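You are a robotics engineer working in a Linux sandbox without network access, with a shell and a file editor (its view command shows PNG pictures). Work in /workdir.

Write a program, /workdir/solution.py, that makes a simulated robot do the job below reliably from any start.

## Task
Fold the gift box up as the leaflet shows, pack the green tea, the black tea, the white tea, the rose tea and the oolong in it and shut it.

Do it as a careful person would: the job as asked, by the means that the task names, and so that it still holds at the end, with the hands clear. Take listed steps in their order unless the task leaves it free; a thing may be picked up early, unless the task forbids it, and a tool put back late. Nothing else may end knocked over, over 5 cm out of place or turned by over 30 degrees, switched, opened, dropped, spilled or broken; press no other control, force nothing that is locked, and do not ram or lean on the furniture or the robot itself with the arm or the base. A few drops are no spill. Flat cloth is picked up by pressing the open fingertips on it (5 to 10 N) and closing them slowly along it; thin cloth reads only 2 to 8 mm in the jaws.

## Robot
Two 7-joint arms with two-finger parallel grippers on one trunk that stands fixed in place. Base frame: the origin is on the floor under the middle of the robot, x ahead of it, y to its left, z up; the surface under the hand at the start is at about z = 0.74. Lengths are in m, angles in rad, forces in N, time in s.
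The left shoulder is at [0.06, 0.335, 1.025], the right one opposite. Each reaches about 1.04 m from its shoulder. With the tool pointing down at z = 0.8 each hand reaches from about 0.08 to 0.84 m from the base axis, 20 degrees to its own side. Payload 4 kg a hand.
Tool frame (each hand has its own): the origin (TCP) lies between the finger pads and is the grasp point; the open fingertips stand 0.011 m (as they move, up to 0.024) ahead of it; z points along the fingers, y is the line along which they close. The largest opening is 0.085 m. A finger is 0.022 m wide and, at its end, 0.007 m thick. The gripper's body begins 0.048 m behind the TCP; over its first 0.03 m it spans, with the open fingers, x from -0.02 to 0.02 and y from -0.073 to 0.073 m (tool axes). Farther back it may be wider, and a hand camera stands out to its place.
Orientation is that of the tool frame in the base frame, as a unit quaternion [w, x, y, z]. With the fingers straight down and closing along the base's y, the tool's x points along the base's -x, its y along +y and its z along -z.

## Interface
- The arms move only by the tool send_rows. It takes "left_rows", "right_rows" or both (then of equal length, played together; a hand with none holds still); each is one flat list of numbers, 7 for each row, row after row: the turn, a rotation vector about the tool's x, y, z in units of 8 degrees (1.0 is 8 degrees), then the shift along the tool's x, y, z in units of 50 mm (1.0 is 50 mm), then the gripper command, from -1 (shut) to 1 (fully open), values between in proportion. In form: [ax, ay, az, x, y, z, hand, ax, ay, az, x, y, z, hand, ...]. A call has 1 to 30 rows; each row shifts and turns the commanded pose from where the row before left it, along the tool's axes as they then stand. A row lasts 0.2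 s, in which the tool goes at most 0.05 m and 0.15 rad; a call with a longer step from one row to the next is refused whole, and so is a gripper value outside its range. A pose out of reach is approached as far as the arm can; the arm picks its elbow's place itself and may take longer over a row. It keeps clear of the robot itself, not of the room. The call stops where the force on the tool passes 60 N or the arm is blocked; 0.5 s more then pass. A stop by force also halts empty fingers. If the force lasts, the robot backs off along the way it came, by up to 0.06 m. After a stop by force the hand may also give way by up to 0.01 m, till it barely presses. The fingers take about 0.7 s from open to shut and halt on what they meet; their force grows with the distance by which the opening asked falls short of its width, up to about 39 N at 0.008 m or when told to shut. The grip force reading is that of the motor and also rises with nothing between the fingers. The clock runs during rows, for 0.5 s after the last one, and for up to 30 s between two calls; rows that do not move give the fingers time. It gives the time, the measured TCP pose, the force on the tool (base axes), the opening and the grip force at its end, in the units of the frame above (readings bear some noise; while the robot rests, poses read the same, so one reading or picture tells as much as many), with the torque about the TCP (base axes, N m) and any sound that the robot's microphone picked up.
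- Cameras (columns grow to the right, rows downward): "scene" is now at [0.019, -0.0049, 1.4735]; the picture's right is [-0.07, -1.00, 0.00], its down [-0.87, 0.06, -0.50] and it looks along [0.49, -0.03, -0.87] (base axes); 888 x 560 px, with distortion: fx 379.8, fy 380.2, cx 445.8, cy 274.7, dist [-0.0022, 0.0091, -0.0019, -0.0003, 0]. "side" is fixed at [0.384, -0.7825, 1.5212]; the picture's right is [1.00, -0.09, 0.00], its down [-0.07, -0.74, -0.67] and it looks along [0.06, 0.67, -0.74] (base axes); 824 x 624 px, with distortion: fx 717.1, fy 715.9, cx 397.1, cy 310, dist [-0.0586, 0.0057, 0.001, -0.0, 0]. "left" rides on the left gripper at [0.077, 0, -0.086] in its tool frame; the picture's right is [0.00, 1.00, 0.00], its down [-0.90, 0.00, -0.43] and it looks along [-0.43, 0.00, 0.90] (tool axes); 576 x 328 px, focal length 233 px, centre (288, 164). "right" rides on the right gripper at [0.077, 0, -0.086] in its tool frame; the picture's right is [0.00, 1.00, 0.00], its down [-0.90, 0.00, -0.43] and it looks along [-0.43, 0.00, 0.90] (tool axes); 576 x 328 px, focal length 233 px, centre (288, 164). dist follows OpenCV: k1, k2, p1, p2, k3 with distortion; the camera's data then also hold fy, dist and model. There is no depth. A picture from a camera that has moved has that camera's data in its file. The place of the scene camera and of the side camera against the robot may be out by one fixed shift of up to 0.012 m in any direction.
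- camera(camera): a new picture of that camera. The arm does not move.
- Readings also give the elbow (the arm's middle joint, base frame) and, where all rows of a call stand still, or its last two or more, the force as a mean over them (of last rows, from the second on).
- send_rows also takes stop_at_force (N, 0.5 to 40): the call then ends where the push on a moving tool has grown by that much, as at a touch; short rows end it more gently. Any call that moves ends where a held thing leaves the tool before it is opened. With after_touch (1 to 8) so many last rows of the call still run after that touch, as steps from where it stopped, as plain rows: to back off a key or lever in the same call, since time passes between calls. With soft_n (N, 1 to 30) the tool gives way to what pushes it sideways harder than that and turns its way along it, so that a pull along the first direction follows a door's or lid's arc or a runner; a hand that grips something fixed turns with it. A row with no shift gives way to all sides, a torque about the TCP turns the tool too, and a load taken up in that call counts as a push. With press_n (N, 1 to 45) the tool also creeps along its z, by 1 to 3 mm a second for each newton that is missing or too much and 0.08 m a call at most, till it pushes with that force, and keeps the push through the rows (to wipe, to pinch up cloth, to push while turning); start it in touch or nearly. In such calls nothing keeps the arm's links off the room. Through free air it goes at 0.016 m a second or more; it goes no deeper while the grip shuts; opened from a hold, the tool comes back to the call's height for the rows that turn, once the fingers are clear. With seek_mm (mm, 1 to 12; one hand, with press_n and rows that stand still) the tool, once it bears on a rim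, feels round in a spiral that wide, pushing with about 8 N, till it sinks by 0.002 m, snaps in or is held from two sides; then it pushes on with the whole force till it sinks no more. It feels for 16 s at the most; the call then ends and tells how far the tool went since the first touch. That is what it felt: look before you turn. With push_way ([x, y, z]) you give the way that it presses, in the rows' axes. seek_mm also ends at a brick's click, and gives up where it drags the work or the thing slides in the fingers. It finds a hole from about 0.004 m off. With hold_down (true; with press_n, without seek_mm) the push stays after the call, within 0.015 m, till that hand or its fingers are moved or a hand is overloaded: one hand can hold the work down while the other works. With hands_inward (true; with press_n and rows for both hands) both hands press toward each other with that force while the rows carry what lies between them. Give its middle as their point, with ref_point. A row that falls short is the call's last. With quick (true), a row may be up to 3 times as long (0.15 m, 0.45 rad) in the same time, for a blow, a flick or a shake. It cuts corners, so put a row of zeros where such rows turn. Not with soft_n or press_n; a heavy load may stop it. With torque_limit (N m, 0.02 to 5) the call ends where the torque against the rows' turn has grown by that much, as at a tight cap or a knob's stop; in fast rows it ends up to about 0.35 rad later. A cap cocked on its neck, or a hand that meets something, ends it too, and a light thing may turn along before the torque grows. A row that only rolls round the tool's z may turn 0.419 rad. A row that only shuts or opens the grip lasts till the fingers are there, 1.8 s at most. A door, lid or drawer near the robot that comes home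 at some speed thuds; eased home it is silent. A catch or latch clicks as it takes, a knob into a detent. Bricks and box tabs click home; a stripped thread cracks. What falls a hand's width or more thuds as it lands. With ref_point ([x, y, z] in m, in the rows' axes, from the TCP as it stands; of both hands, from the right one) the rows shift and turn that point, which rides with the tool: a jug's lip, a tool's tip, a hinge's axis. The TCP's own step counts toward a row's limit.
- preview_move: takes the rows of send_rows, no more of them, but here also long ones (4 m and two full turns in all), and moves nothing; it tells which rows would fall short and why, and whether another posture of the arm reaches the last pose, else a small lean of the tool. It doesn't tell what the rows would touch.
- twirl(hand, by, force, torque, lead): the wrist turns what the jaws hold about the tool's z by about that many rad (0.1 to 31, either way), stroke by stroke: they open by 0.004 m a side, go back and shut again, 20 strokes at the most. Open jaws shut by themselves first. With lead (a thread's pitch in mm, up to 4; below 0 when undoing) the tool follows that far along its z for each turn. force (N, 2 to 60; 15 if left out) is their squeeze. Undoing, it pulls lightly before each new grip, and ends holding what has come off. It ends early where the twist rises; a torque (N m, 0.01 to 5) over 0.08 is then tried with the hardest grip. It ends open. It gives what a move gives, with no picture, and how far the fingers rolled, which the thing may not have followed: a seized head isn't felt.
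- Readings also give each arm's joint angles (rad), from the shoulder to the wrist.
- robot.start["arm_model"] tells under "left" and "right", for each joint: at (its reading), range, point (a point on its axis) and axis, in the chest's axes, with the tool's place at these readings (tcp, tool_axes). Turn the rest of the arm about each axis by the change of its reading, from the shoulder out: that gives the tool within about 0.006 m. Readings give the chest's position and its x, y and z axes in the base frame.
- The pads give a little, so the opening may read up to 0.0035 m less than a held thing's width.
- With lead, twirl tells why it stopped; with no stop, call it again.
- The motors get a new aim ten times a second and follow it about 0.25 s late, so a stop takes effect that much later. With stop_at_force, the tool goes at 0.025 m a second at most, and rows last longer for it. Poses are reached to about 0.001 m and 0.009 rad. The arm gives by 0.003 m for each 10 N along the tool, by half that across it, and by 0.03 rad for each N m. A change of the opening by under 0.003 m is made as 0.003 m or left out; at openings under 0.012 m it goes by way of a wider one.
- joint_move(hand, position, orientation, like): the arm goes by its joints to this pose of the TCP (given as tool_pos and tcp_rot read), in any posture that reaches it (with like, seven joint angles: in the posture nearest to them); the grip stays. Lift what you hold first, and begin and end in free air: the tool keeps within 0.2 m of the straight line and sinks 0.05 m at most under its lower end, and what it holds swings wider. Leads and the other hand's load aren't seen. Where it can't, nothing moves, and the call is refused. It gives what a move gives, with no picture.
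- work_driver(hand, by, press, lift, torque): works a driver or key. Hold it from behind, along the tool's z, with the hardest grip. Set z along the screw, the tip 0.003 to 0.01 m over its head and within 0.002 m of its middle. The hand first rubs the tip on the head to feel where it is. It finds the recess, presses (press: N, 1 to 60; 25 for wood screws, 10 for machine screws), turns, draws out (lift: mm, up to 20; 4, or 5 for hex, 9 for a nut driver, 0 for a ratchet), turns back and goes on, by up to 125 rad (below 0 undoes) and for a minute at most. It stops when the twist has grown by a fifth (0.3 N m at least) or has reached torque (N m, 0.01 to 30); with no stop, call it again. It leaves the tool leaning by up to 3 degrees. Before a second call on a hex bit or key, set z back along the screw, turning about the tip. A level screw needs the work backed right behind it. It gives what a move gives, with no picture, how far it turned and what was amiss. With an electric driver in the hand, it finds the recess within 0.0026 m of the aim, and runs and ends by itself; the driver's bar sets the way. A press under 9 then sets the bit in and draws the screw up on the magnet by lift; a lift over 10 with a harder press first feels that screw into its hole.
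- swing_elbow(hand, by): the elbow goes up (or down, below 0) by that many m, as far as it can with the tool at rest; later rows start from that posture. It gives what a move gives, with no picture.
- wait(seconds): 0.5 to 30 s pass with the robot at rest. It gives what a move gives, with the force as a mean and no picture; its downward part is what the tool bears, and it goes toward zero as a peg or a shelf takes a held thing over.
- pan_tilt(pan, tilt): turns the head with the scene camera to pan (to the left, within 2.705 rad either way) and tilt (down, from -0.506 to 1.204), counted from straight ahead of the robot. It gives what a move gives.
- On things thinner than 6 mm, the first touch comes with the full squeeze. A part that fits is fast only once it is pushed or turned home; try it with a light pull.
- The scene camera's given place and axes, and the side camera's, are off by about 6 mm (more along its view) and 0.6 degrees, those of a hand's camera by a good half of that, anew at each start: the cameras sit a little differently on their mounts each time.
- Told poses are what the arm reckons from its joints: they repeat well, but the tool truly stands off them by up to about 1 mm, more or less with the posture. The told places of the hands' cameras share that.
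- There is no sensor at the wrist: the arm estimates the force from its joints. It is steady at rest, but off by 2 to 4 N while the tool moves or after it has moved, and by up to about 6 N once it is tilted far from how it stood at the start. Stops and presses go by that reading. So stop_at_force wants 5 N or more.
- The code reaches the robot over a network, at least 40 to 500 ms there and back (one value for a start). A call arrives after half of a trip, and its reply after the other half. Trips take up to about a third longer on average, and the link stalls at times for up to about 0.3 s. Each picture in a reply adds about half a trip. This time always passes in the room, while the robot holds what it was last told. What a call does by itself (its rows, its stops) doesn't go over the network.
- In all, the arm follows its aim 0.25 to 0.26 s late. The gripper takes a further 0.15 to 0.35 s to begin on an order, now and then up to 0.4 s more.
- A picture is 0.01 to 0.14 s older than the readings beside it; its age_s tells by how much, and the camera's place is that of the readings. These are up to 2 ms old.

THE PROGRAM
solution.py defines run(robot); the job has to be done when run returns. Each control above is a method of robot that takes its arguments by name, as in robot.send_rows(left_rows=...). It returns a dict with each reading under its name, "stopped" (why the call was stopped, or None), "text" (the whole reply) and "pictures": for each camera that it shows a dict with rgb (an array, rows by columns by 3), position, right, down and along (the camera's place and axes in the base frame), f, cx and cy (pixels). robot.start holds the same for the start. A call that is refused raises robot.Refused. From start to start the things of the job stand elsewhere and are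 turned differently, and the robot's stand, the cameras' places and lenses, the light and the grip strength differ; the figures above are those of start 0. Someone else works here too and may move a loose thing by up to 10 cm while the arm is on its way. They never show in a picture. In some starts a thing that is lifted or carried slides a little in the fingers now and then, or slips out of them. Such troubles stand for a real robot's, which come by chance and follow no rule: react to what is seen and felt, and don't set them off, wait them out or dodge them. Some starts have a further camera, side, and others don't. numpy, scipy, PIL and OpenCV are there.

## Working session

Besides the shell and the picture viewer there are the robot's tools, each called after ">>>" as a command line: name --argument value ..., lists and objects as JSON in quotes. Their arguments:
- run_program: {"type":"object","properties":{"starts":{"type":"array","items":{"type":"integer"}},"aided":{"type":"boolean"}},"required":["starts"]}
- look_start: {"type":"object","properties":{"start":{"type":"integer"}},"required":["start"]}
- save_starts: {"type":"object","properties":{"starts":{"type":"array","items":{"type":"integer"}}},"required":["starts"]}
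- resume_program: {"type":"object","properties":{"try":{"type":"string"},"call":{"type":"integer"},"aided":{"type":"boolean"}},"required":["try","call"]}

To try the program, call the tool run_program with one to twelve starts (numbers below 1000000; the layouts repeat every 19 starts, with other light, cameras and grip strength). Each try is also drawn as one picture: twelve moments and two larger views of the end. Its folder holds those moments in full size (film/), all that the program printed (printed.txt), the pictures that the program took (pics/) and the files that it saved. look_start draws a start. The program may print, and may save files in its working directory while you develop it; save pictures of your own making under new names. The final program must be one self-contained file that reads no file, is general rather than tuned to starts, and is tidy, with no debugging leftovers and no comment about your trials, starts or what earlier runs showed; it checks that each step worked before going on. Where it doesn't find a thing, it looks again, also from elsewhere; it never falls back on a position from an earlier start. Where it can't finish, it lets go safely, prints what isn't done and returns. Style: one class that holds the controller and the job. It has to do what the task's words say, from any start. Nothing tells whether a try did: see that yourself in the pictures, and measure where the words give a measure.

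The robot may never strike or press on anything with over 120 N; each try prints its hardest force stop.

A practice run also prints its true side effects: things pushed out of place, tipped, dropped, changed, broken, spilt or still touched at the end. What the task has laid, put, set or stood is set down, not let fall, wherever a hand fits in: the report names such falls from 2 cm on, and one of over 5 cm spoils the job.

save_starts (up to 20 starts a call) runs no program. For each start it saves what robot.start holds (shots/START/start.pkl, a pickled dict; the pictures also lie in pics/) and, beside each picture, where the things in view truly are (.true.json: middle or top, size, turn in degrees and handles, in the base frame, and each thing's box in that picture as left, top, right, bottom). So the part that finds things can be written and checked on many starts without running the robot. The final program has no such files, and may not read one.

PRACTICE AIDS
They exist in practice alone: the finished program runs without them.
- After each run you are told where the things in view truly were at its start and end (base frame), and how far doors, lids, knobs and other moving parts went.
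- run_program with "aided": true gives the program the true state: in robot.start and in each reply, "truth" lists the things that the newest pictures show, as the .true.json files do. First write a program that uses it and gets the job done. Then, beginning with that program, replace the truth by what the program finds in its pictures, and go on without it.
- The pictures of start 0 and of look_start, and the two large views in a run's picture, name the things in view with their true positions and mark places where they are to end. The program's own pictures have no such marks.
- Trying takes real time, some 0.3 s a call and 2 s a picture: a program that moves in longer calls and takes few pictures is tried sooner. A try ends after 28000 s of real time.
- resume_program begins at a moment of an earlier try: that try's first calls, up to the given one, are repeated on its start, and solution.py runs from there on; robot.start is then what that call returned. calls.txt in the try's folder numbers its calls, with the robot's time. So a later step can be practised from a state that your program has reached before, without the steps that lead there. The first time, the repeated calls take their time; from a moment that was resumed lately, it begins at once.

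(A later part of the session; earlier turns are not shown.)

>>> run_program --starts '[32,36,38,39,40,41]'

```text
start 32: the program ran to its end; ended at 717 s after 403 calls; force stops 0; side effects: none; picture: runs/091_start32/film.png
truly, at the start (base frame, m): gift box middle [0.57, -0.022, 0.741], turned -59.0 degrees; green tea middle [0.402, 0.208, 0.748], turned 24.0 degrees; gift box inside top [0.572, -0.021, 0.743], turned -59.0 degrees; black tea middle [0.506, 0.18, 0.748], turned -114.0 degrees; white tea middle [0.541, 0.363, 0.748], turned 116.0 degrees; rose tea middle [0.693, -0.244, 0.748], turned 160.0 degrees; oolong middle [0.472, -0.256, 0.748], turned -156.0 degrees; gift box left back ear middle [0.601, 0.128, 0.741], turned to 0.0 degrees (shut 90.0, open 0.0); gift box left side middle [0.513, 0.076, 0.741], turned to 0.0 degrees (shut 90.0, open 0.0); gift box left lid wing middle [0.693, 0.171, 0.741], turned to 0.0 degrees (shut 90.0, open 0.0); gift box left front ear middle [0.422, 0.022, 0.741], turned to -0.0 degrees (shut 90.0, open 0.0); gift box right front ear middle [0.537, -0.172, 0.741], turned to -0.0 degrees (shut 90.0, open 0.0); gift box back wall middle [0.659, 0.031, 0.741], turned to -0.0 degrees (shut 90.0, open 0.0); gift box inner wall middle [0.439, -0.099, 0.741], turned to 0.0 degrees (shut 90.0, open 0.0); gift box wall top middle [0.46, -0.087, 0.741], turned to -0.0 degrees (shut 90.0, open 0.0); gift box front wall middle [0.482, -0.074, 0.741], turned to -0.0 degrees (shut 90.0, open 0.0)
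truly, at the end (base frame, m): gift box middle [0.419, -0.055, 0.741], turned -90.0 degrees; green tea middle [0.423, -0.055, 0.751], turned 0.0 degrees; gift box inside top [0.42, -0.055, 0.743], turned -90.0 degrees; black tea middle [0.454, -0.002, 0.751], turned -90.0 degrees; white tea middle [0.391, -0.001, 0.751], turned 90.0 degrees; rose tea middle [0.455, -0.11, 0.751], turned -180.0 degrees; oolong middle [0.392, -0.109, 0.751], turned -179.0 degrees; gift box right lid wing middle [0.423, -0.142, 0.768], turned to 88.8 degrees (shut 90.0, open 0.0); gift box left lid wing middle [0.423, 0.033, 0.768], turned to 87.8 degrees (shut 90.0, open 0.0); gift box right side middle [0.419, -0.147, 0.763], turned to 89.1 degrees (shut 90.0, open 0.0); gift box left side middle [0.419, 0.037, 0.763], turned to 89.1 degrees (shut 90.0, open 0.0); gift box right back ear middle [0.497, -0.122, 0.763], turned to 89.3 degrees (shut 90.0, open 0.0); gift box left back ear middle [0.497, 0.013, 0.763], turned to 89.3 degrees (shut 90.0, open 0.0); gift box right front ear middle [0.34, -0.12, 0.763], turned to 89.5 degrees (shut 90.0, open 0.0); gift box left front ear middle [0.34, 0.01, 0.763], turned to 89.5 degrees (shut 90.0, open 0.0); gift box lid middle [0.426, -0.055, 0.785], turned to 92.9 degrees (shut 90.0, open 0.0)
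truly, parts that move: gift box left back ear turns from 90 (shut) to 0 (open) degrees: 0 at the start, -36.7 to 163.3 on the way, 89.3 at the end; gift box left side turns from 90 (shut) to 0 (open) degrees: 0 at the start, 0 to 148.8 on the way, 89.1 at the end; gift box left lid wing turns from 90 (shut) to 0 (open) degrees: 0 at the start, 0 to 153.6 on the way, 87.8 at the end; gift box left front ear turns from 90 (shut) to 0 (open) degrees: -0 at the start, -36.7 to 166.6 on the way, 89.5 at the end; gift box right front ear turns from 90 (shut) to 0 (open) degrees: -0 at the start, -52.5 to 167.5 on the way, 89.5 at the end; gift box back wall turns from 90 (shut) to 0 (open) degrees: -0 at the start, -0.1 to 90.6 on the way, 87 at the end; gift box inner wall turns from 90 (shut) to 0 (open) degrees: 0 at the start, -1.5 to 108.5 on the way, 89.9 at the end; gift box wall top turns from 90 (shut) to 0 (open) degrees: -0 at the start, -0.9 to 98.4 on the way, 89.2 at the end
The box is folded, packed and shut.

start 36: the program ran to its end; ended at 809 s after 448 calls; force stops 0; side effects: none; picture: runs/091_start36/film.png
truly, at the start (base frame, m): gift box middle [0.527, 0.014, 0.741], turned -114.0 degrees; green tea middle [0.423, 0.232, 0.748], turned 153.0 degrees; gift box inside top [0.528, 0.014, 0.743], turned -114.0 degrees; black tea middle [0.647, 0.2, 0.748], turned 10.0 degrees; white tea middle [0.309, 0.211, 0.748], turned 162.0 degrees; rose tea middle [0.318, -0.222, 0.748], turned 98.0 degrees; oolong middle [0.488, -0.233, 0.748], turned 134.0 degrees; gift box right back ear middle [0.574, -0.131, 0.741], turned to 0.0 degrees (shut 90.0, open 0.0); gift box left front ear middle [0.477, 0.161, 0.741], turned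 to -0.0 degrees (shut 90.0, open 0.0); gift box right side middle [0.48, -0.089, 0.741], turned to 0.0 degrees (shut 90.0, open 0.0); gift box right lid wing middle [0.67, -0.164, 0.741], turned to 0.0 degrees (shut 90.0, open 0.0); gift box left side middle [0.573, 0.117, 0.741], turned to 0.0 degrees (shut 90.0, open 0.0); gift box right front ear middle [0.384, -0.045, 0.741], turned to -0.0 degrees (shut 90.0, open 0.0); gift box back wall middle [0.621, -0.028, 0.741], turned to -0.0 degrees (shut 90.0, open 0.0); gift box inner wall middle [0.388, 0.077, 0.741], turned to 0.0 degrees (shut 90.0, open 0.0); gift box wall top middle [0.41, 0.067, 0.741], turned to -0.0 degrees (shut 90.0, open 0.0)
truly, at the end (base frame, m): gift box middle [0.419, -0.053, 0.741], turned -90.0 degrees; green tea middle [0.425, -0.055, 0.751], turned -179.0 degrees; gift box inside top [0.421, -0.053, 0.743], turned -90.0 degrees; black tea middle [0.455, -0.001, 0.751], turned 1.0 degrees; white tea middle [0.392, 0.001, 0.751], turned -179.0 degrees; rose tea middle [0.458, -0.106, 0.751], turned 90.0 degrees; oolong middle [0.394, -0.107, 0.751], turned -180.0 degrees; gift box left lid wing middle [0.423, 0.034, 0.769], turned to 91.5 degrees (shut 90.0, open 0.0); gift box left side middle [0.419, 0.039, 0.763], turned to 89.1 degrees (shut 90.0, open 0.0); gift box right lid wing middle [0.424, -0.14, 0.769], turned to 88.4 degrees (shut 90.0, open 0.0); gift box right side middle [0.42, -0.145, 0.763], turned to 89.1 degrees (shut 90.0, open 0.0); gift box left back ear middle [0.497, 0.015, 0.763], turned to 89.9 degrees (shut 90.0, open 0.0); gift box right back ear middle [0.498, -0.12, 0.763], turned to 89.8 degrees (shut 90.0, open 0.0); gift box left front ear middle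 [0.341, 0.011, 0.763], turned to 89.5 degrees (shut 90.0, open 0.0); gift box right front ear middle [0.341, -0.118, 0.763], turned to 89.5 degrees (shut 90.0, open 0.0); gift box lid middle [0.427, -0.053, 0.786], turned to 92.0 degrees (shut 90.0, open 0.0)
truly, parts that move: gift box right back ear turns from 90 (shut) to 0 (open) degrees: 0 at the start, -40.6 to 163.9 on the way, 89.8 at the end; gift box left front ear turns from 90 (shut) to 0 (open) degrees: -0 at the start, -30.6 to 171.5 on the way, 89.5 at the end; gift box right side turns from 90 (shut) to 0 (open) degrees: 0 at the start, -0.1 to 149.7 on the way, 89.1 at the end; gift box right lid wing turns from 90 (shut) to 0 (open) degrees: 0 at the start, 0 to 154.2 on the way, 88.4 at the end; gift box left side turns from 90 (shut) to 0 (open) degrees: 0 at the start, -0.1 to 147.3 on the way, 89.1 at the end; gift box right front ear turns from 90 (shut) to 0 (open) degrees: -0 at the start, -40.6 to 166.7 on the way, 89.5 at the end; gift box back wall turns from 90 (shut) to 0 (open) degrees: -0 at the start, -0.1 to 90.6 on the way, 87 at the end; gift box inner wall turns from 90 (shut) to 0 (open) degrees: 0 at the start, 0 to 108.8 on the way, 89.8 at the end
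The box is folded, packed and shut.

start 38: the program ran to its end; ended at 730 s after 382 calls; force stops 0; side effects: none; picture: runs/091_start38/film.png
truly, at the start (base frame, m): gift box middle [0.417, -0.114, 0.741], turned -75.0 degrees; green tea middle [0.407, 0.112, 0.748], turned 142.0 degrees; gift box inside top [0.419, -0.114, 0.743], turned -75.0 degrees; black tea middle [0.444, 0.186, 0.748], turned -171.0 degrees; white tea middle [0.486, 0.272, 0.748], turned -89.0 degrees; rose tea middle [0.55, -0.323, 0.748], turned -137.0 degrees; oolong middle [0.39, -0.391, 0.748], turned -135.0 degrees; gift box right side middle [0.447, -0.224, 0.741], turned to 0.0 degrees (shut 90.0, open 0.0); gift box right back ear middle [0.546, -0.196, 0.741], turned to 0.0 degrees (shut 90.0, open 0.0); gift box left lid wing middle [0.587, 0.039, 0.741], turned to 0.0 degrees (shut 90.0, open 0.0); gift box left back ear middle [0.486, 0.022, 0.741], turned to 0.0 degrees (shut 90.0, open 0.0); gift box right front ear middle [0.345, -0.251, 0.741], turned to -0.0 degrees (shut 90.0, open 0.0); gift box back wall middle [0.517, -0.087, 0.741], turned to -0.0 degrees (shut 90.0, open 0.0); gift box left side middle [0.387, -0.005, 0.741], turned to 0.0 degrees (shut 90.0, open 0.0); gift box front wall middle [0.317, -0.141, 0.741], turned to -0.0 degrees (shut 90.0, open 0.0); gift box lid middle [0.611, -0.061, 0.741], turned to 0.0 degrees (shut 90.0, open 0.0)
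truly, at the end (base frame, m): gift box middle [0.42, -0.055, 0.741], turned -89.0 degrees; green tea middle [0.424, -0.055, 0.751], turned -179.0 degrees; gift box inside top [0.421, -0.055, 0.743], turned -89.0 degrees; black tea middle [0.455, 0.0, 0.751], turned -179.0 degrees; white tea middle [0.391, -0.002, 0.751], turned -89.0 degrees; rose tea middle [0.457, -0.108, 0.751], turned -89.0 degrees; oolong middle [0.394, -0.109, 0.751], turned -89.0 degrees; gift box left lid wing middle [0.423, 0.033, 0.768], turned to 88.6 degrees (shut 90.0, open 0.0); gift box right side middle [0.421, -0.146, 0.763], turned to 89.1 degrees (shut 90.0, open 0.0); gift box right lid wing middle [0.425, -0.141, 0.768], turned to 92.4 degrees (shut 90.0, open 0.0); gift box left side middle [0.419, 0.037, 0.763], turned to 89.1 degrees (shut 90.0, open 0.0); gift box left back ear middle [0.498, 0.014, 0.763], turned to 89.4 degrees (shut 90.0, open 0.0); gift box right back ear middle [0.499, -0.121, 0.763], turned to 89.3 degrees (shut 90.0, open 0.0); gift box right front ear middle [0.342, -0.12, 0.763], turned to 89.5 degrees (shut 90.0, open 0.0); gift box left front ear middle [0.341, 0.009, 0.763], turned to 89.5 degrees (shut 90.0, open 0.0); gift box lid middle [0.427, -0.054, 0.784], turned to 93.1 degrees (shut 90.0, open 0.0)
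truly, parts that move: gift box right side turns from 90 (shut) to 0 (open) degrees: 0 at the start, 0 to 152.7 on the way, 89.1 at the end; gift box right back ear turns from 90 (shut) to 0 (open) degrees: 0 at the start, -52 to 164.9 on the way, 89.3 at the end; gift box left lid wing turns from 90 (shut) to 0 (open) degrees: 0 at the start, 0 to 154.6 on the way, 88.6 at the end; gift box left back ear turns from 90 (shut) to 0 (open) degrees: 0 at the start, -48.2 to 164.9 on the way, 89.4 at the end; gift box right front ear turns from 90 (shut) to 0 (open) degrees: -0 at the start, -52 to 171.9 on the way, 89.5 at the end; gift box back wall turns from 90 (shut) to 0 (open) degrees: -0 at the start, -0.1 to 90.6 on the way, 87 at the end; gift box left side turns from 90 (shut) to 0 (open) degrees: 0 at the start, 0 to 151.7 on the way, 89.1 at the end; gift box front wall turns from 90 (shut) to 0 (open) degrees: -0 at the start, -0 to 90.6 on the way, 89.3 at the end
The box is folded, packed and shut.

start 39: the program ran to its end; ended at 738 s after 382 calls; force stops 0; side effects: none; picture: runs/091_start39/film.png
truly, at the start (base frame, m): gift box middle [0.433, 0.033, 0.741], turned -72.0 degrees; green tea middle [0.458, 0.355, 0.748], turned 146.0 degrees; gift box inside top [0.435, 0.034, 0.743], turned -72.0 degrees; black tea middle [0.274, 0.229, 0.748], turned 35.0 degrees; white tea middle [0.334, 0.307, 0.748], turned 138.0 degrees; rose tea middle [0.608, -0.102, 0.748], turned 11.0 degrees; oolong middle [0.417, -0.286, 0.748], turned 135.0 degrees; gift box right side middle [0.467, -0.074, 0.741], turned to 0.0 degrees (shut 90.0, open 0.0); gift box right back ear middle [0.565, -0.043, 0.741], turned to 0.0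 degrees (shut 90.0, open 0.0); gift box left lid wing middle [0.596, 0.194, 0.741], turned to 0.0 degrees (shut 90.0, open 0.0); gift box left back ear middle [0.496, 0.172, 0.741], turned to 0.0 degrees (shut 90.0, open 0.0); gift box right front ear middle [0.367, -0.106, 0.741], turned to -0.0 degrees (shut 90.0, open 0.0); gift box right lid wing middle [0.659, -0.003, 0.741], turned to 0.0 degrees (shut 90.0, open 0.0); gift box back wall middle [0.531, 0.065, 0.741], turned to -0.0 degrees (shut 90.0, open 0.0); gift box left side middle [0.399, 0.141, 0.741], turned to 0.0 degrees (shut 90.0, open 0.0); gift box front wall middle [0.335, 0.002, 0.741], turned to -0.0 degrees (shut 90.0, open 0.0)
truly, at the end (base frame, m): gift box middle [0.42, -0.053, 0.741], turned -90.0 degrees; green tea middle [0.425, -0.053, 0.751], turned -180.0 degrees; gift box inside top [0.421, -0.053, 0.743], turned -90.0 degrees; black tea middle [0.456, 0.0, 0.751], turned 90.0 degrees; white tea middle [0.392, 0.0, 0.751], turned -179.0 degrees; rose tea middle [0.458, -0.109, 0.751], turned 0.0 degrees; oolong middle [0.394, -0.108, 0.751], turned -180.0 degrees; gift box left lid wing middle [0.423, 0.034, 0.768], turned to 88.9 degrees (shut 90.0, open 0.0); gift box left side middle [0.419, 0.039, 0.763], turned to 89.0 degrees (shut 90.0, open 0.0); gift box right lid wing middle [0.424, -0.14, 0.768], turned to 90.6 degrees (shut 90.0, open 0.0); gift box right side middle [0.42, -0.145, 0.763], turned to 89.0 degrees (shut 90.0, open 0.0); gift box left back ear middle [0.498, 0.015, 0.763], turned to 89.6 degrees (shut 90.0, open 0.0); gift box right back ear middle [0.498, -0.12, 0.763], turned to 89.6 degrees (shut 90.0, open 0.0); gift box left front ear middle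 [0.341, 0.012, 0.763], turned to 89.5 degrees (shut 90.0, open 0.0); gift box right front ear middle [0.341, -0.118, 0.763], turned to 89.5 degrees (shut 90.0, open 0.0); gift box lid middle [0.427, -0.053, 0.785], turned to 92.3 degrees (shut 90.0, open 0.0)
truly, parts that move: gift box right side turns from 90 (shut) to 0 (open) degrees: 0 at the start, 0 to 153.8 on the way, 89 at the end; gift box right back ear turns from 90 (shut) to 0 (open) degrees: 0 at the start, -55.4 to 167 on the way, 89.6 at the end; gift box left lid wing turns from 90 (shut) to 0 (open) degrees: 0 at the start, 0 to 154.7 on the way, 88.9 at the end; gift box left back ear turns from 90 (shut) to 0 (open) degrees: 0 at the start, -41.5 to 164.9 on the way, 89.6 at the end; gift box right front ear turns from 90 (shut) to 0 (open) degrees: -0 at the start, -55.5 to 168.1 on the way, 89.5 at the end; gift box right lid wing turns from 90 (shut) to 0 (open) degrees: 0 at the start, 0 to 157.9 on the way, 90.6 at the end; gift box back wall turns from 90 (shut) to 0 (open) degrees: -0 at the start, -0.1 to 90.6 on the way, 87.4 at the end; gift box left side turns from 90 (shut) to 0 (open) degrees: 0 at the start, 0 to 150 on the way, 89 at the end
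The box is folded, packed and shut.

start 40: the program ran to its end; ended at 707 s after 336 calls; force stops 0; side effects: none; picture: runs/091_start40/film.png
truly, at the start (base frame, m): gift box middle [0.479, 0.016, 0.741], turned -94.0 degrees; green tea middle [0.466, 0.309, 0.748], turned 33.0 degrees; gift box inside top [0.481, 0.016, 0.743], turned -94.0 degrees; black tea middle [0.361, 0.317, 0.748], turned -75.0 degrees; white tea middle [0.653, 0.175, 0.748], turned -148.0 degrees; rose tea middle [0.448, -0.171, 0.748], turned 175.0 degrees; oolong middle [0.514, -0.195, 0.748], turned -10.0 degrees; gift box right back ear middle [0.573, -0.104, 0.741], turned to 0.0 degrees (shut 90.0, open 0.0); gift box right side middle [0.471, -0.097, 0.741], turned to 0.0 degrees (shut 90.0, open 0.0); gift box right front ear middle [0.366, -0.089, 0.741], turned to -0.0 degrees (shut 90.0, open 0.0); gift box right lid wing middle [0.675, -0.102, 0.741], turned to 0.0 degrees (shut 90.0, open 0.0); gift box back wall middle [0.582, 0.008, 0.741], turned to -0.0 degrees (shut 90.0, open 0.0); gift box lid middle [0.68, 0.001, 0.741], turned to 0.0 degrees (shut 90.0, open 0.0); gift box front wall middle [0.376, 0.024, 0.741], turned to -0.0 degrees (shut 90.0, open 0.0); gift box left side middle [0.488, 0.129, 0.741], turned to 0.0 degrees (shut 90.0, open 0.0); gift box wall top middle [0.351, 0.026, 0.741], turned to -0.0 degrees (shut 90.0, open 0.0)
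truly, at the end (base frame, m): gift box middle [0.456, -0.054, 0.742], turned -90.0 degrees; green tea middle [0.466, 0.309, 0.748], turned 33.0 degrees; gift box inside top [0.458, -0.054, 0.743], turned -90.0 degrees; black tea middle [0.361, 0.317, 0.748], turned -75.0 degrees; white tea middle [0.647, 0.227, 0.748], turned -148.0 degrees; rose tea middle [0.421, -0.27, 0.748], turned 175.0 degrees; oolong middle [0.511, -0.27, 0.748], turned -11.0 degrees; gift box left side middle [0.456, 0.038, 0.763], turned to 88.7 degrees (shut 90.0, open 0.0); gift box right side middle [0.457, -0.146, 0.763], turned to 88.7 degrees (shut 90.0, open 0.0); gift box left front ear middle [0.378, 0.011, 0.764], turned to 89.5 degrees (shut 90.0, open 0.0); gift box left back ear middle [0.533, 0.014, 0.763], turned to 92.6 degrees (shut 90.0, open 0.0); gift box right front ear middle [0.378, -0.119, 0.764], turned to 89.5 degrees (shut 90.0, open 0.0); gift box right back ear middle [0.534, -0.121, 0.763], turned to 93.2 degrees (shut 90.0, open 0.0); gift box wall top middle [0.378, -0.054, 0.785], turned to 78.5 degrees (shut 90.0, open 0.0); gift box left lid wing middle [0.66, 0.05, 0.742], turned to 0.0 degrees (shut 90.0, open 0.0); gift box right lid wing middle [0.661, -0.141, 0.758], turned to 86.6 degrees (shut 90.0, open 0.0)
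truly, parts that move: gift box right back ear turns from 90 (shut) to 0 (open) degrees: 0 at the start, -49.2 to 163.7 on the way, 93.2 at the end; gift box right side turns from 90 (shut) to 0 (open) degrees: 0 at the start, 0 to 152 on the way, 88.7 at the end; gift box right front ear turns from 90 (shut) to 0 (open) degrees: -0 at the start, -49.3 to 168 on the way, 89.5 at the end; gift box right lid wing turns from 90 (shut) to 0 (open) degrees: 0 at the start, 0 to 152.7 on the way, 86.6 at the end; gift box back wall turns from 90 (shut) to 0 (open) degrees: -0 at the start, -0.1 to 0.1 on the way, -0 at the end; gift box lid turns from 90 (shut) to 0 (open) degrees: 0 at the start, -0.1 to 0.1 on the way, 0 at the end; gift box front wall turns from 90 (shut) to 0 (open) degrees: -0 at the start, -0 to 90.8 on the way, 89.4 at the end; gift box left side turns from 90 (shut) to 0 (open) degrees: 0 at the start, 0 to 146.7 on the way, 88.7 at the end
Stopped: could not fold the left wing in. Not done: folding the lid, packing the teas, shutting the box.

start 41: the program ran to its end; ended at 757 s after 424 calls; force stops 0; side effects: none; picture: runs/091_start41/film.png
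truly, at the start (base frame, m): gift box middle [0.46, -0.075, 0.741], turned -68.0 degrees; green tea middle [0.483, 0.139, 0.748], turned 49.0 degrees; gift box inside top [0.462, -0.074, 0.743], turned -68.0 degrees; black tea middle [0.61, 0.169, 0.748], turned 135.0 degrees; white tea middle [0.406, 0.132, 0.748], turned 58.0 degrees; rose tea middle [0.56, -0.256, 0.748], turned -143.0 degrees; oolong middle [0.471, -0.329, 0.748], turned -153.0 degrees; gift box right front ear middle [0.404, -0.218, 0.741], turned to -0.0 degrees (shut 90.0, open 0.0); gift box right side middle [0.502, -0.18, 0.741], turned to 0.0 degrees (shut 90.0, open 0.0); gift box right back ear middle [0.597, -0.142, 0.741], turned to 0.0 degrees (shut 90.0, open 0.0); gift box front wall middle [0.364, -0.113, 0.741], turned to -0.0 degrees (shut 90.0, open 0.0); gift box wall top middle [0.341, -0.122, 0.741], turned to -0.0 degrees (shut 90.0, open 0.0); gift box inner wall middle [0.318, -0.131, 0.741], turned to -0.0 degrees (shut 90.0, open 0.0); gift box left back ear middle [0.514, 0.068, 0.741], turned to 0.0 degrees (shut 90.0, open 0.0); gift box left side middle [0.419, 0.031, 0.741], turned to 0.0 degrees (shut 90.0, open 0.0); gift box back wall middle [0.556, -0.037, 0.741], turned to -0.0 degrees (shut 90.0, open 0.0)
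truly, at the end (base frame, m): gift box middle [0.423, -0.054, 0.741], turned -90.0 degrees; green tea middle [0.428, -0.056, 0.751], turned 90.0 degrees; gift box inside top [0.425, -0.054, 0.743], turned -90.0 degrees; black tea middle [0.46, -0.003, 0.751], turned -179.0 degrees; white tea middle [0.396, -0.001, 0.751], turned 91.0 degrees; rose tea middle [0.461, -0.109, 0.751], turned 1.0 degrees; oolong middle [0.398, -0.106, 0.751], turned -179.0 degrees; gift box left lid wing middle [0.427, 0.034, 0.769], turned to 87.3 degrees (shut 90.0, open 0.0); gift box right lid wing middle [0.428, -0.141, 0.769], turned to 88.2 degrees (shut 90.0, open 0.0); gift box left side middle [0.422, 0.038, 0.763], turned to 89.1 degrees (shut 90.0, open 0.0); gift box right side middle [0.424, -0.146, 0.763], turned to 89.1 degrees (shut 90.0, open 0.0); gift box left back ear middle [0.501, 0.014, 0.763], turned to 89.4 degrees (shut 90.0, open 0.0); gift box right back ear middle [0.502, -0.121, 0.763], turned to 89.5 degrees (shut 90.0, open 0.0); gift box right front ear middle [0.345, -0.119, 0.763], turned to 89.5 degrees (shut 90.0, open 0.0); gift box left front ear middle [0.344, 0.01, 0.763], turned to 89.5 degrees (shut 90.0, open 0.0); gift box lid middle [0.43, -0.054, 0.785], turned to 92.5 degrees (shut 90.0, open 0.0)
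truly, parts that move: gift box right front ear turns from 90 (shut) to 0 (open) degrees: -0 at the start, -42.2 to 168.7 on the way, 89.5 at the end; gift box right side turns from 90 (shut) to 0 (open) degrees: 0 at the start, -0.1 to 150.1 on the way, 89.1 at the end; gift box right back ear turns from 90 (shut) to 0 (open) degrees: 0 at the start, -42.1 to 163 on the way, 89.5 at the end; gift box front wall turns from 90 (shut) to 0 (open) degrees: -0 at the start, -0 to 90.7 on the way, 89.3 at the end; gift box wall top turns from 90 (shut) to 0 (open) degrees: -0 at the start, -1.5 to 98.3 on the way, 89.1 at the end; gift box inner wall turns from 90 (shut) to 0 (open) degrees: -0 at the start, -2.1 to 109.2 on the way, 89.9 at the end; gift box left back ear turns from 90 (shut) to 0 (open) degrees: 0 at the start, -33.6 to 164.1 on the way, 89.4 at the end; gift box left side turns from 90 (shut) to 0 (open) degrees: 0 at the start, -0.1 to 148.1 on the way, 89.1 at the end
The box is folded, packed and shut.
```

View /workdir/runs/091_start40/film.png

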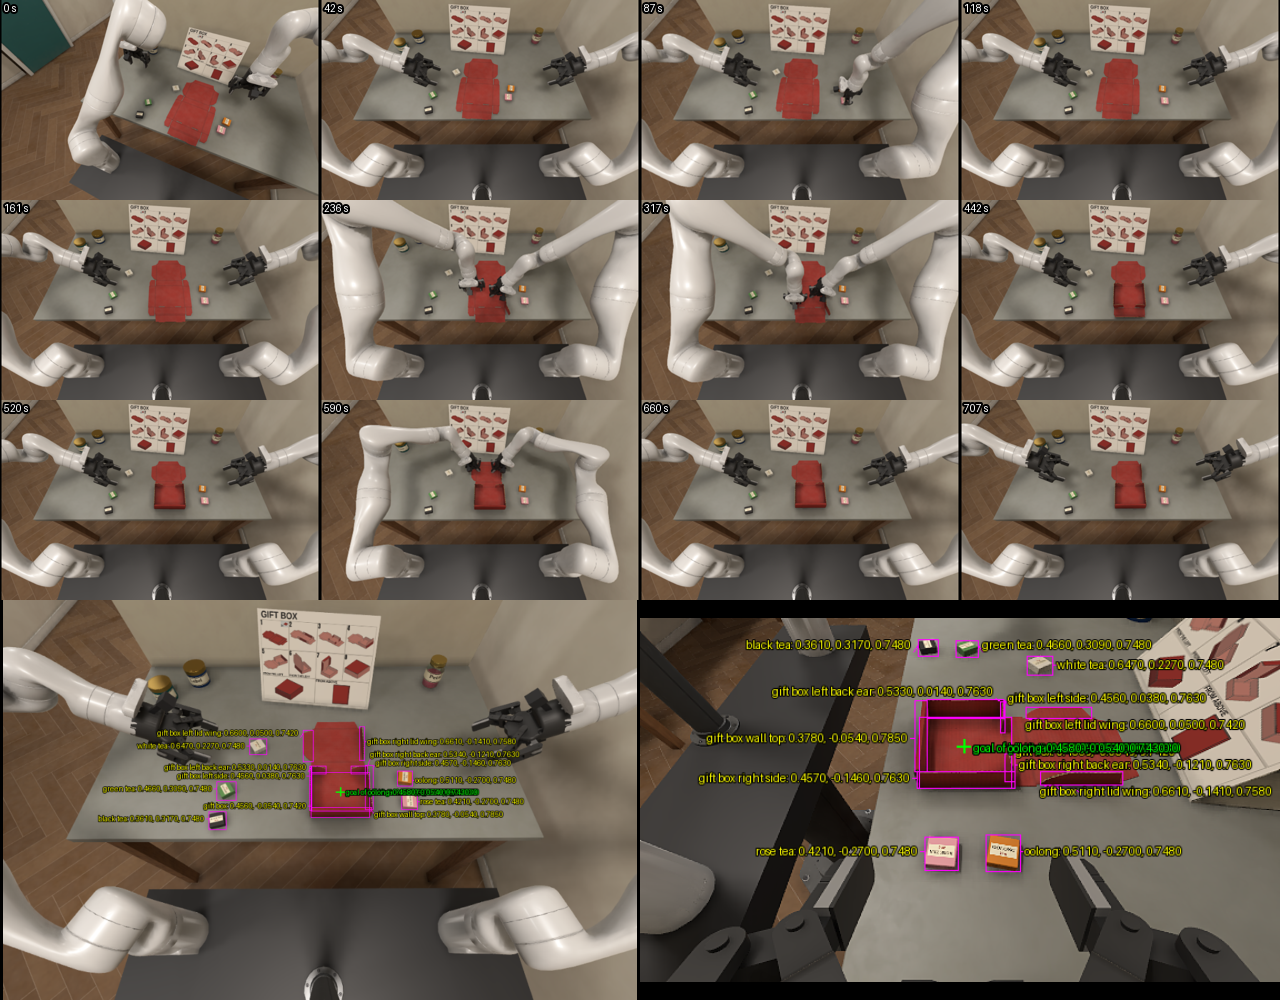

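```bash
cd /workdir; cat runs/091_start40/printed.txt; awk '{printf "%s:%s:%s ", $1, $2, substr($4,1,3)}' runs/091_start40/calls.txt | cut -c1-6000; echo; ls runs/091_start40/pics/*.png | xargs -n1 basename | tr '\n' ' ' | sed 's/.png//g'
```

```text
Stopped: could not fold the left wing in. Not done: folding the lid, packing the teas, shutting the box.
1:13.5:joi 2:17.6:sen 3:19.2:pan 4:19.6:cam 5:23.4:sen 6:23.8:cam 7:28.1:sen 8:28.4:cam 9:32.0:sen 10:32.4:cam 11:36.7:sen 12:37.1:cam 13:41.4:sen 14:41.7:cam 15:42.4:cam 16:42.9:cam 17:44.3:cam 18:49.7:sen 19:51.9:sen 20:52.3:cam 21:54.5:sen 22:54.8:cam 23:57.0:sen 24:59.5:sen 25:61.1:sen 26:62.8:sen 27:65.7:sen 28:66.7:sen 29:70.8:sen 30:74.2:sen 31:76.4:sen 32:76.8:cam 33:78.7:sen 34:79.1:cam 35:81.2:sen 36:83.7:sen 37:85.6:sen 38:87.3:sen 39:90.1:sen 40:91.2:sen 41:93.7:sen 42:97.1:sen 43:98.5:sen 44:98.9:cam 45:100.8:sen 46:101.2:cam 47:103.4:sen 48:105.8:sen 49:107.3:sen 50:109.0:sen 51:111.7:sen 52:112.8:sen 53:116.0:sen 54:117.7:sen 55:118.1:cam 56:118.7:cam 57:119.3:cam 58:125.3:sen 59:125.7:cam 60:126.2:cam 61:128.9:sen 62:131.6:sen 63:133.9:sen 64:135.4:sen 65:139.5:sen 66:139.9:cam 67:140.5:cam 68:141.1:cam 69:147.1:sen 70:147.5:cam 71:148.1:cam 72:150.7:sen 73:153.2:sen 74:155.3:sen 75:156.6:sen 76:160.9:sen 77:161.2:cam 78:161.8:cam 79:162.4:cam 80:167.7:sen 81:168.1:cam 82:172.5:sen 83:172.9:cam 84:176.9:sen 85:177.2:cam 86:181.7:sen 87:182.0:cam 88:185.3:sen 89:185.7:cam 90:186.3:cam 91:186.8:cam 92:192.7:sen 93:193.1:cam 94:193.6:cam 95:195.7:sen 96:197.2:sen 97:198.3:sen 98:199.4:sen 99:200.4:sen 100:202.7:sen 101:205.0:sen 102:207.8:sen 103:209.3:sen 104:215.8:sen 105:218.4:sen 106:219.9:sen 107:224.1:sen 108:224.5:cam 109:225.1:cam 110:225.7:cam 111:233.4:sen 112:233.8:cam 113:234.3:cam 114:236.4:sen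 115:237.9:sen 116:238.9:sen 117:241.2:sen 118:243.5:sen 119:245.6:sen 120:247.0:sen 121:253.5:sen 122:256.1:sen 123:257.6:sen 124:261.7:sen 125:262.1:cam 126:262.7:cam 127:263.3:cam 128:270.1:sen 129:270.4:cam 130:271.0:cam 131:273.0:sen 132:274.5:sen 133:275.6:sen 134:277.8:sen 135:280.1:sen 136:282.2:sen 137:283.7:sen 138:290.2:sen 139:292.6:sen 140:294.1:sen 141:298.2:sen 142:298.6:cam 143:299.2:cam 144:299.7:cam 145:306.6:sen 146:307.0:cam 147:307.6:cam 148:309.6:sen 149:311.1:sen 150:312.2:sen 151:313.3:sen 152:316.6:sen 153:321.1:sen 154:324.1:sen 155:326.2:sen 156:329.6:sen 157:334.9:sen 158:337.8:sen 159:340.9:sen 160:342.3:sen 161:346.6:sen 162:346.9:cam 163:347.5:cam 164:348.1:cam 165:354.6:sen 166:355.0:cam 167:355.6:cam 168:357.6:sen 169:359.1:sen 170:360.2:sen 171:361.2:sen 172:362.3:sen 173:366.4:sen 174:371.0:sen 175:373.9:sen 176:376.7:sen 177:380.0:sen 178:384.7:sen 179:388.5:sen 180:391.6:sen 181:393.1:sen 182:397.1:sen 183:397.5:cam 184:398.1:cam 185:398.7:cam 186:405.4:sen 187:405.8:cam 188:406.4:cam 189:408.4:sen 190:409.9:sen 191:411.0:sen 192:412.1:sen 193:414.4:sen 194:416.4:sen 195:418.9:sen 196:421.0:sen 197:422.6:sen 198:424.1:sen 199:425.2:sen 200:429.2:sen 201:432.6:sen 202:434.9:sen 203:436.4:sen 204:437.5:sen 205:441.9:sen 206:442.4:cam 207:442.9:cam 208:443.5:cam 209:451.2:sen 210:451.6:cam 211:452.2:cam 212:454.2:sen 213:455.7:sen 214:456.7:sen 215:457.8:sen 216:463.9:sen 217:468.4:sen 218:470.4:sen 219:472.2:sen 220:474.0:sen 221:475.3:sen 222:477.6:sen 223:479.1:sen 224:480.4:sen 225:481.6:sen 226:482.9:sen 227:484.2:sen 228:485.9:sen 229:487.1:sen 230:488.9:sen 231:490.7:sen 232:495.6:sen 233:497.4:sen 234:500.9:sen 235:502.4:sen 236:503.5:sen 237:505.2:sen 238:507.1:sen 239:508.7:sen 240:510.0:sen 241:511.9:sen 242:513.2:sen 243:514.7:sen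 244:516.0:sen 245:519.3:sen 246:519.7:cam 247:520.3:cam 248:520.8:cam 249:527.5:sen 250:527.9:cam 251:528.5:cam 252:530.5:sen 253:532.0:sen 254:533.0:sen 255:534.1:sen 256:535.2:sen 257:537.5:sen 258:539.7:sen 259:542.3:sen 260:543.8:sen 261:550.3:sen 262:552.9:sen 263:554.6:sen 264:558.7:sen 265:559.1:cam 266:559.7:cam 267:560.3:cam 268:566.6:sen 269:567.0:cam 270:567.5:cam 271:569.6:sen 272:571.1:sen 273:572.1:sen 274:573.2:sen 275:574.3:sen 276:576.6:sen 277:579.6:sen 278:582.2:sen 279:583.7:sen 280:590.1:sen 281:593.4:sen 282:594.9:sen 283:599.7:sen 284:600.1:cam 285:600.7:cam 286:601.2:cam 287:608.4:sen 288:608.8:cam 289:609.3:cam 290:611.5:sen 291:613.0:sen 292:614.1:sen 293:615.2:sen 294:616.3:sen 295:618.5:sen 296:621.6:sen 297:624.1:sen 298:625.6:sen 299:632.1:sen 300:634.6:sen 301:636.2:sen 302:640.3:sen 303:640.7:cam 304:641.3:cam 305:641.8:cam 306:646.8:sen 307:647.1:cam 308:650.7:sen 309:652.5:sen 310:655.4:sen 311:656.4:sen 312:659.8:sen 313:660.2:cam 314:660.8:cam 315:661.4:cam 316:667.2:sen 317:667.6:cam 318:668.1:cam 319:670.2:sen 320:671.6:sen 321:672.7:sen 322:673.8:sen 323:674.9:sen 324:677.1:sen 325:680.2:sen 326:682.8:sen 327:684.2:sen 328:690.7:sen 329:693.4:sen 330:695.2:sen 331:699.2:sen 332:699.6:cam 333:700.2:cam 334:700.8:cam 335:705.0:sen 336:707.3:sen 

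000_left 000_right 000_scene 000_side 006_scene 008_left 011_left 013_right 016_right 018_scene 019_left 020_right 021_scene 025_right 027_right 041_right 043_right 056_left 059_left 071_scene 072_left 073_right 076_left 077_right 084_scene 085_left 086_right 088_left 090_right 097_scene 098_left 099_right 101_left 104_left 106_right 109_right 111_scene 112_left 113_right 115_left 116_right 133_scene 134_left 135_right 137_right 138_left 152_scene 153_left 154_right 156_right 157_left 171_scene 172_left 173_right 175_right 176_left 193_scene 194_left 195_right 197_left 198_right 216_scene 217_left 218_right 220_left 221_right 241_scene 242_left 243_right 245_left 246_right 283_scene 284_left 285_right 287_left 288_right 303_scene 304_left 305_right 307_right 308_left 323_scene 324_left 325_right 327_right 328_left 343_scene 344_left 345_right 347_right 353_scene 354_left 355_right 357_right 358_left 373_scene 374_left 375_right 
```

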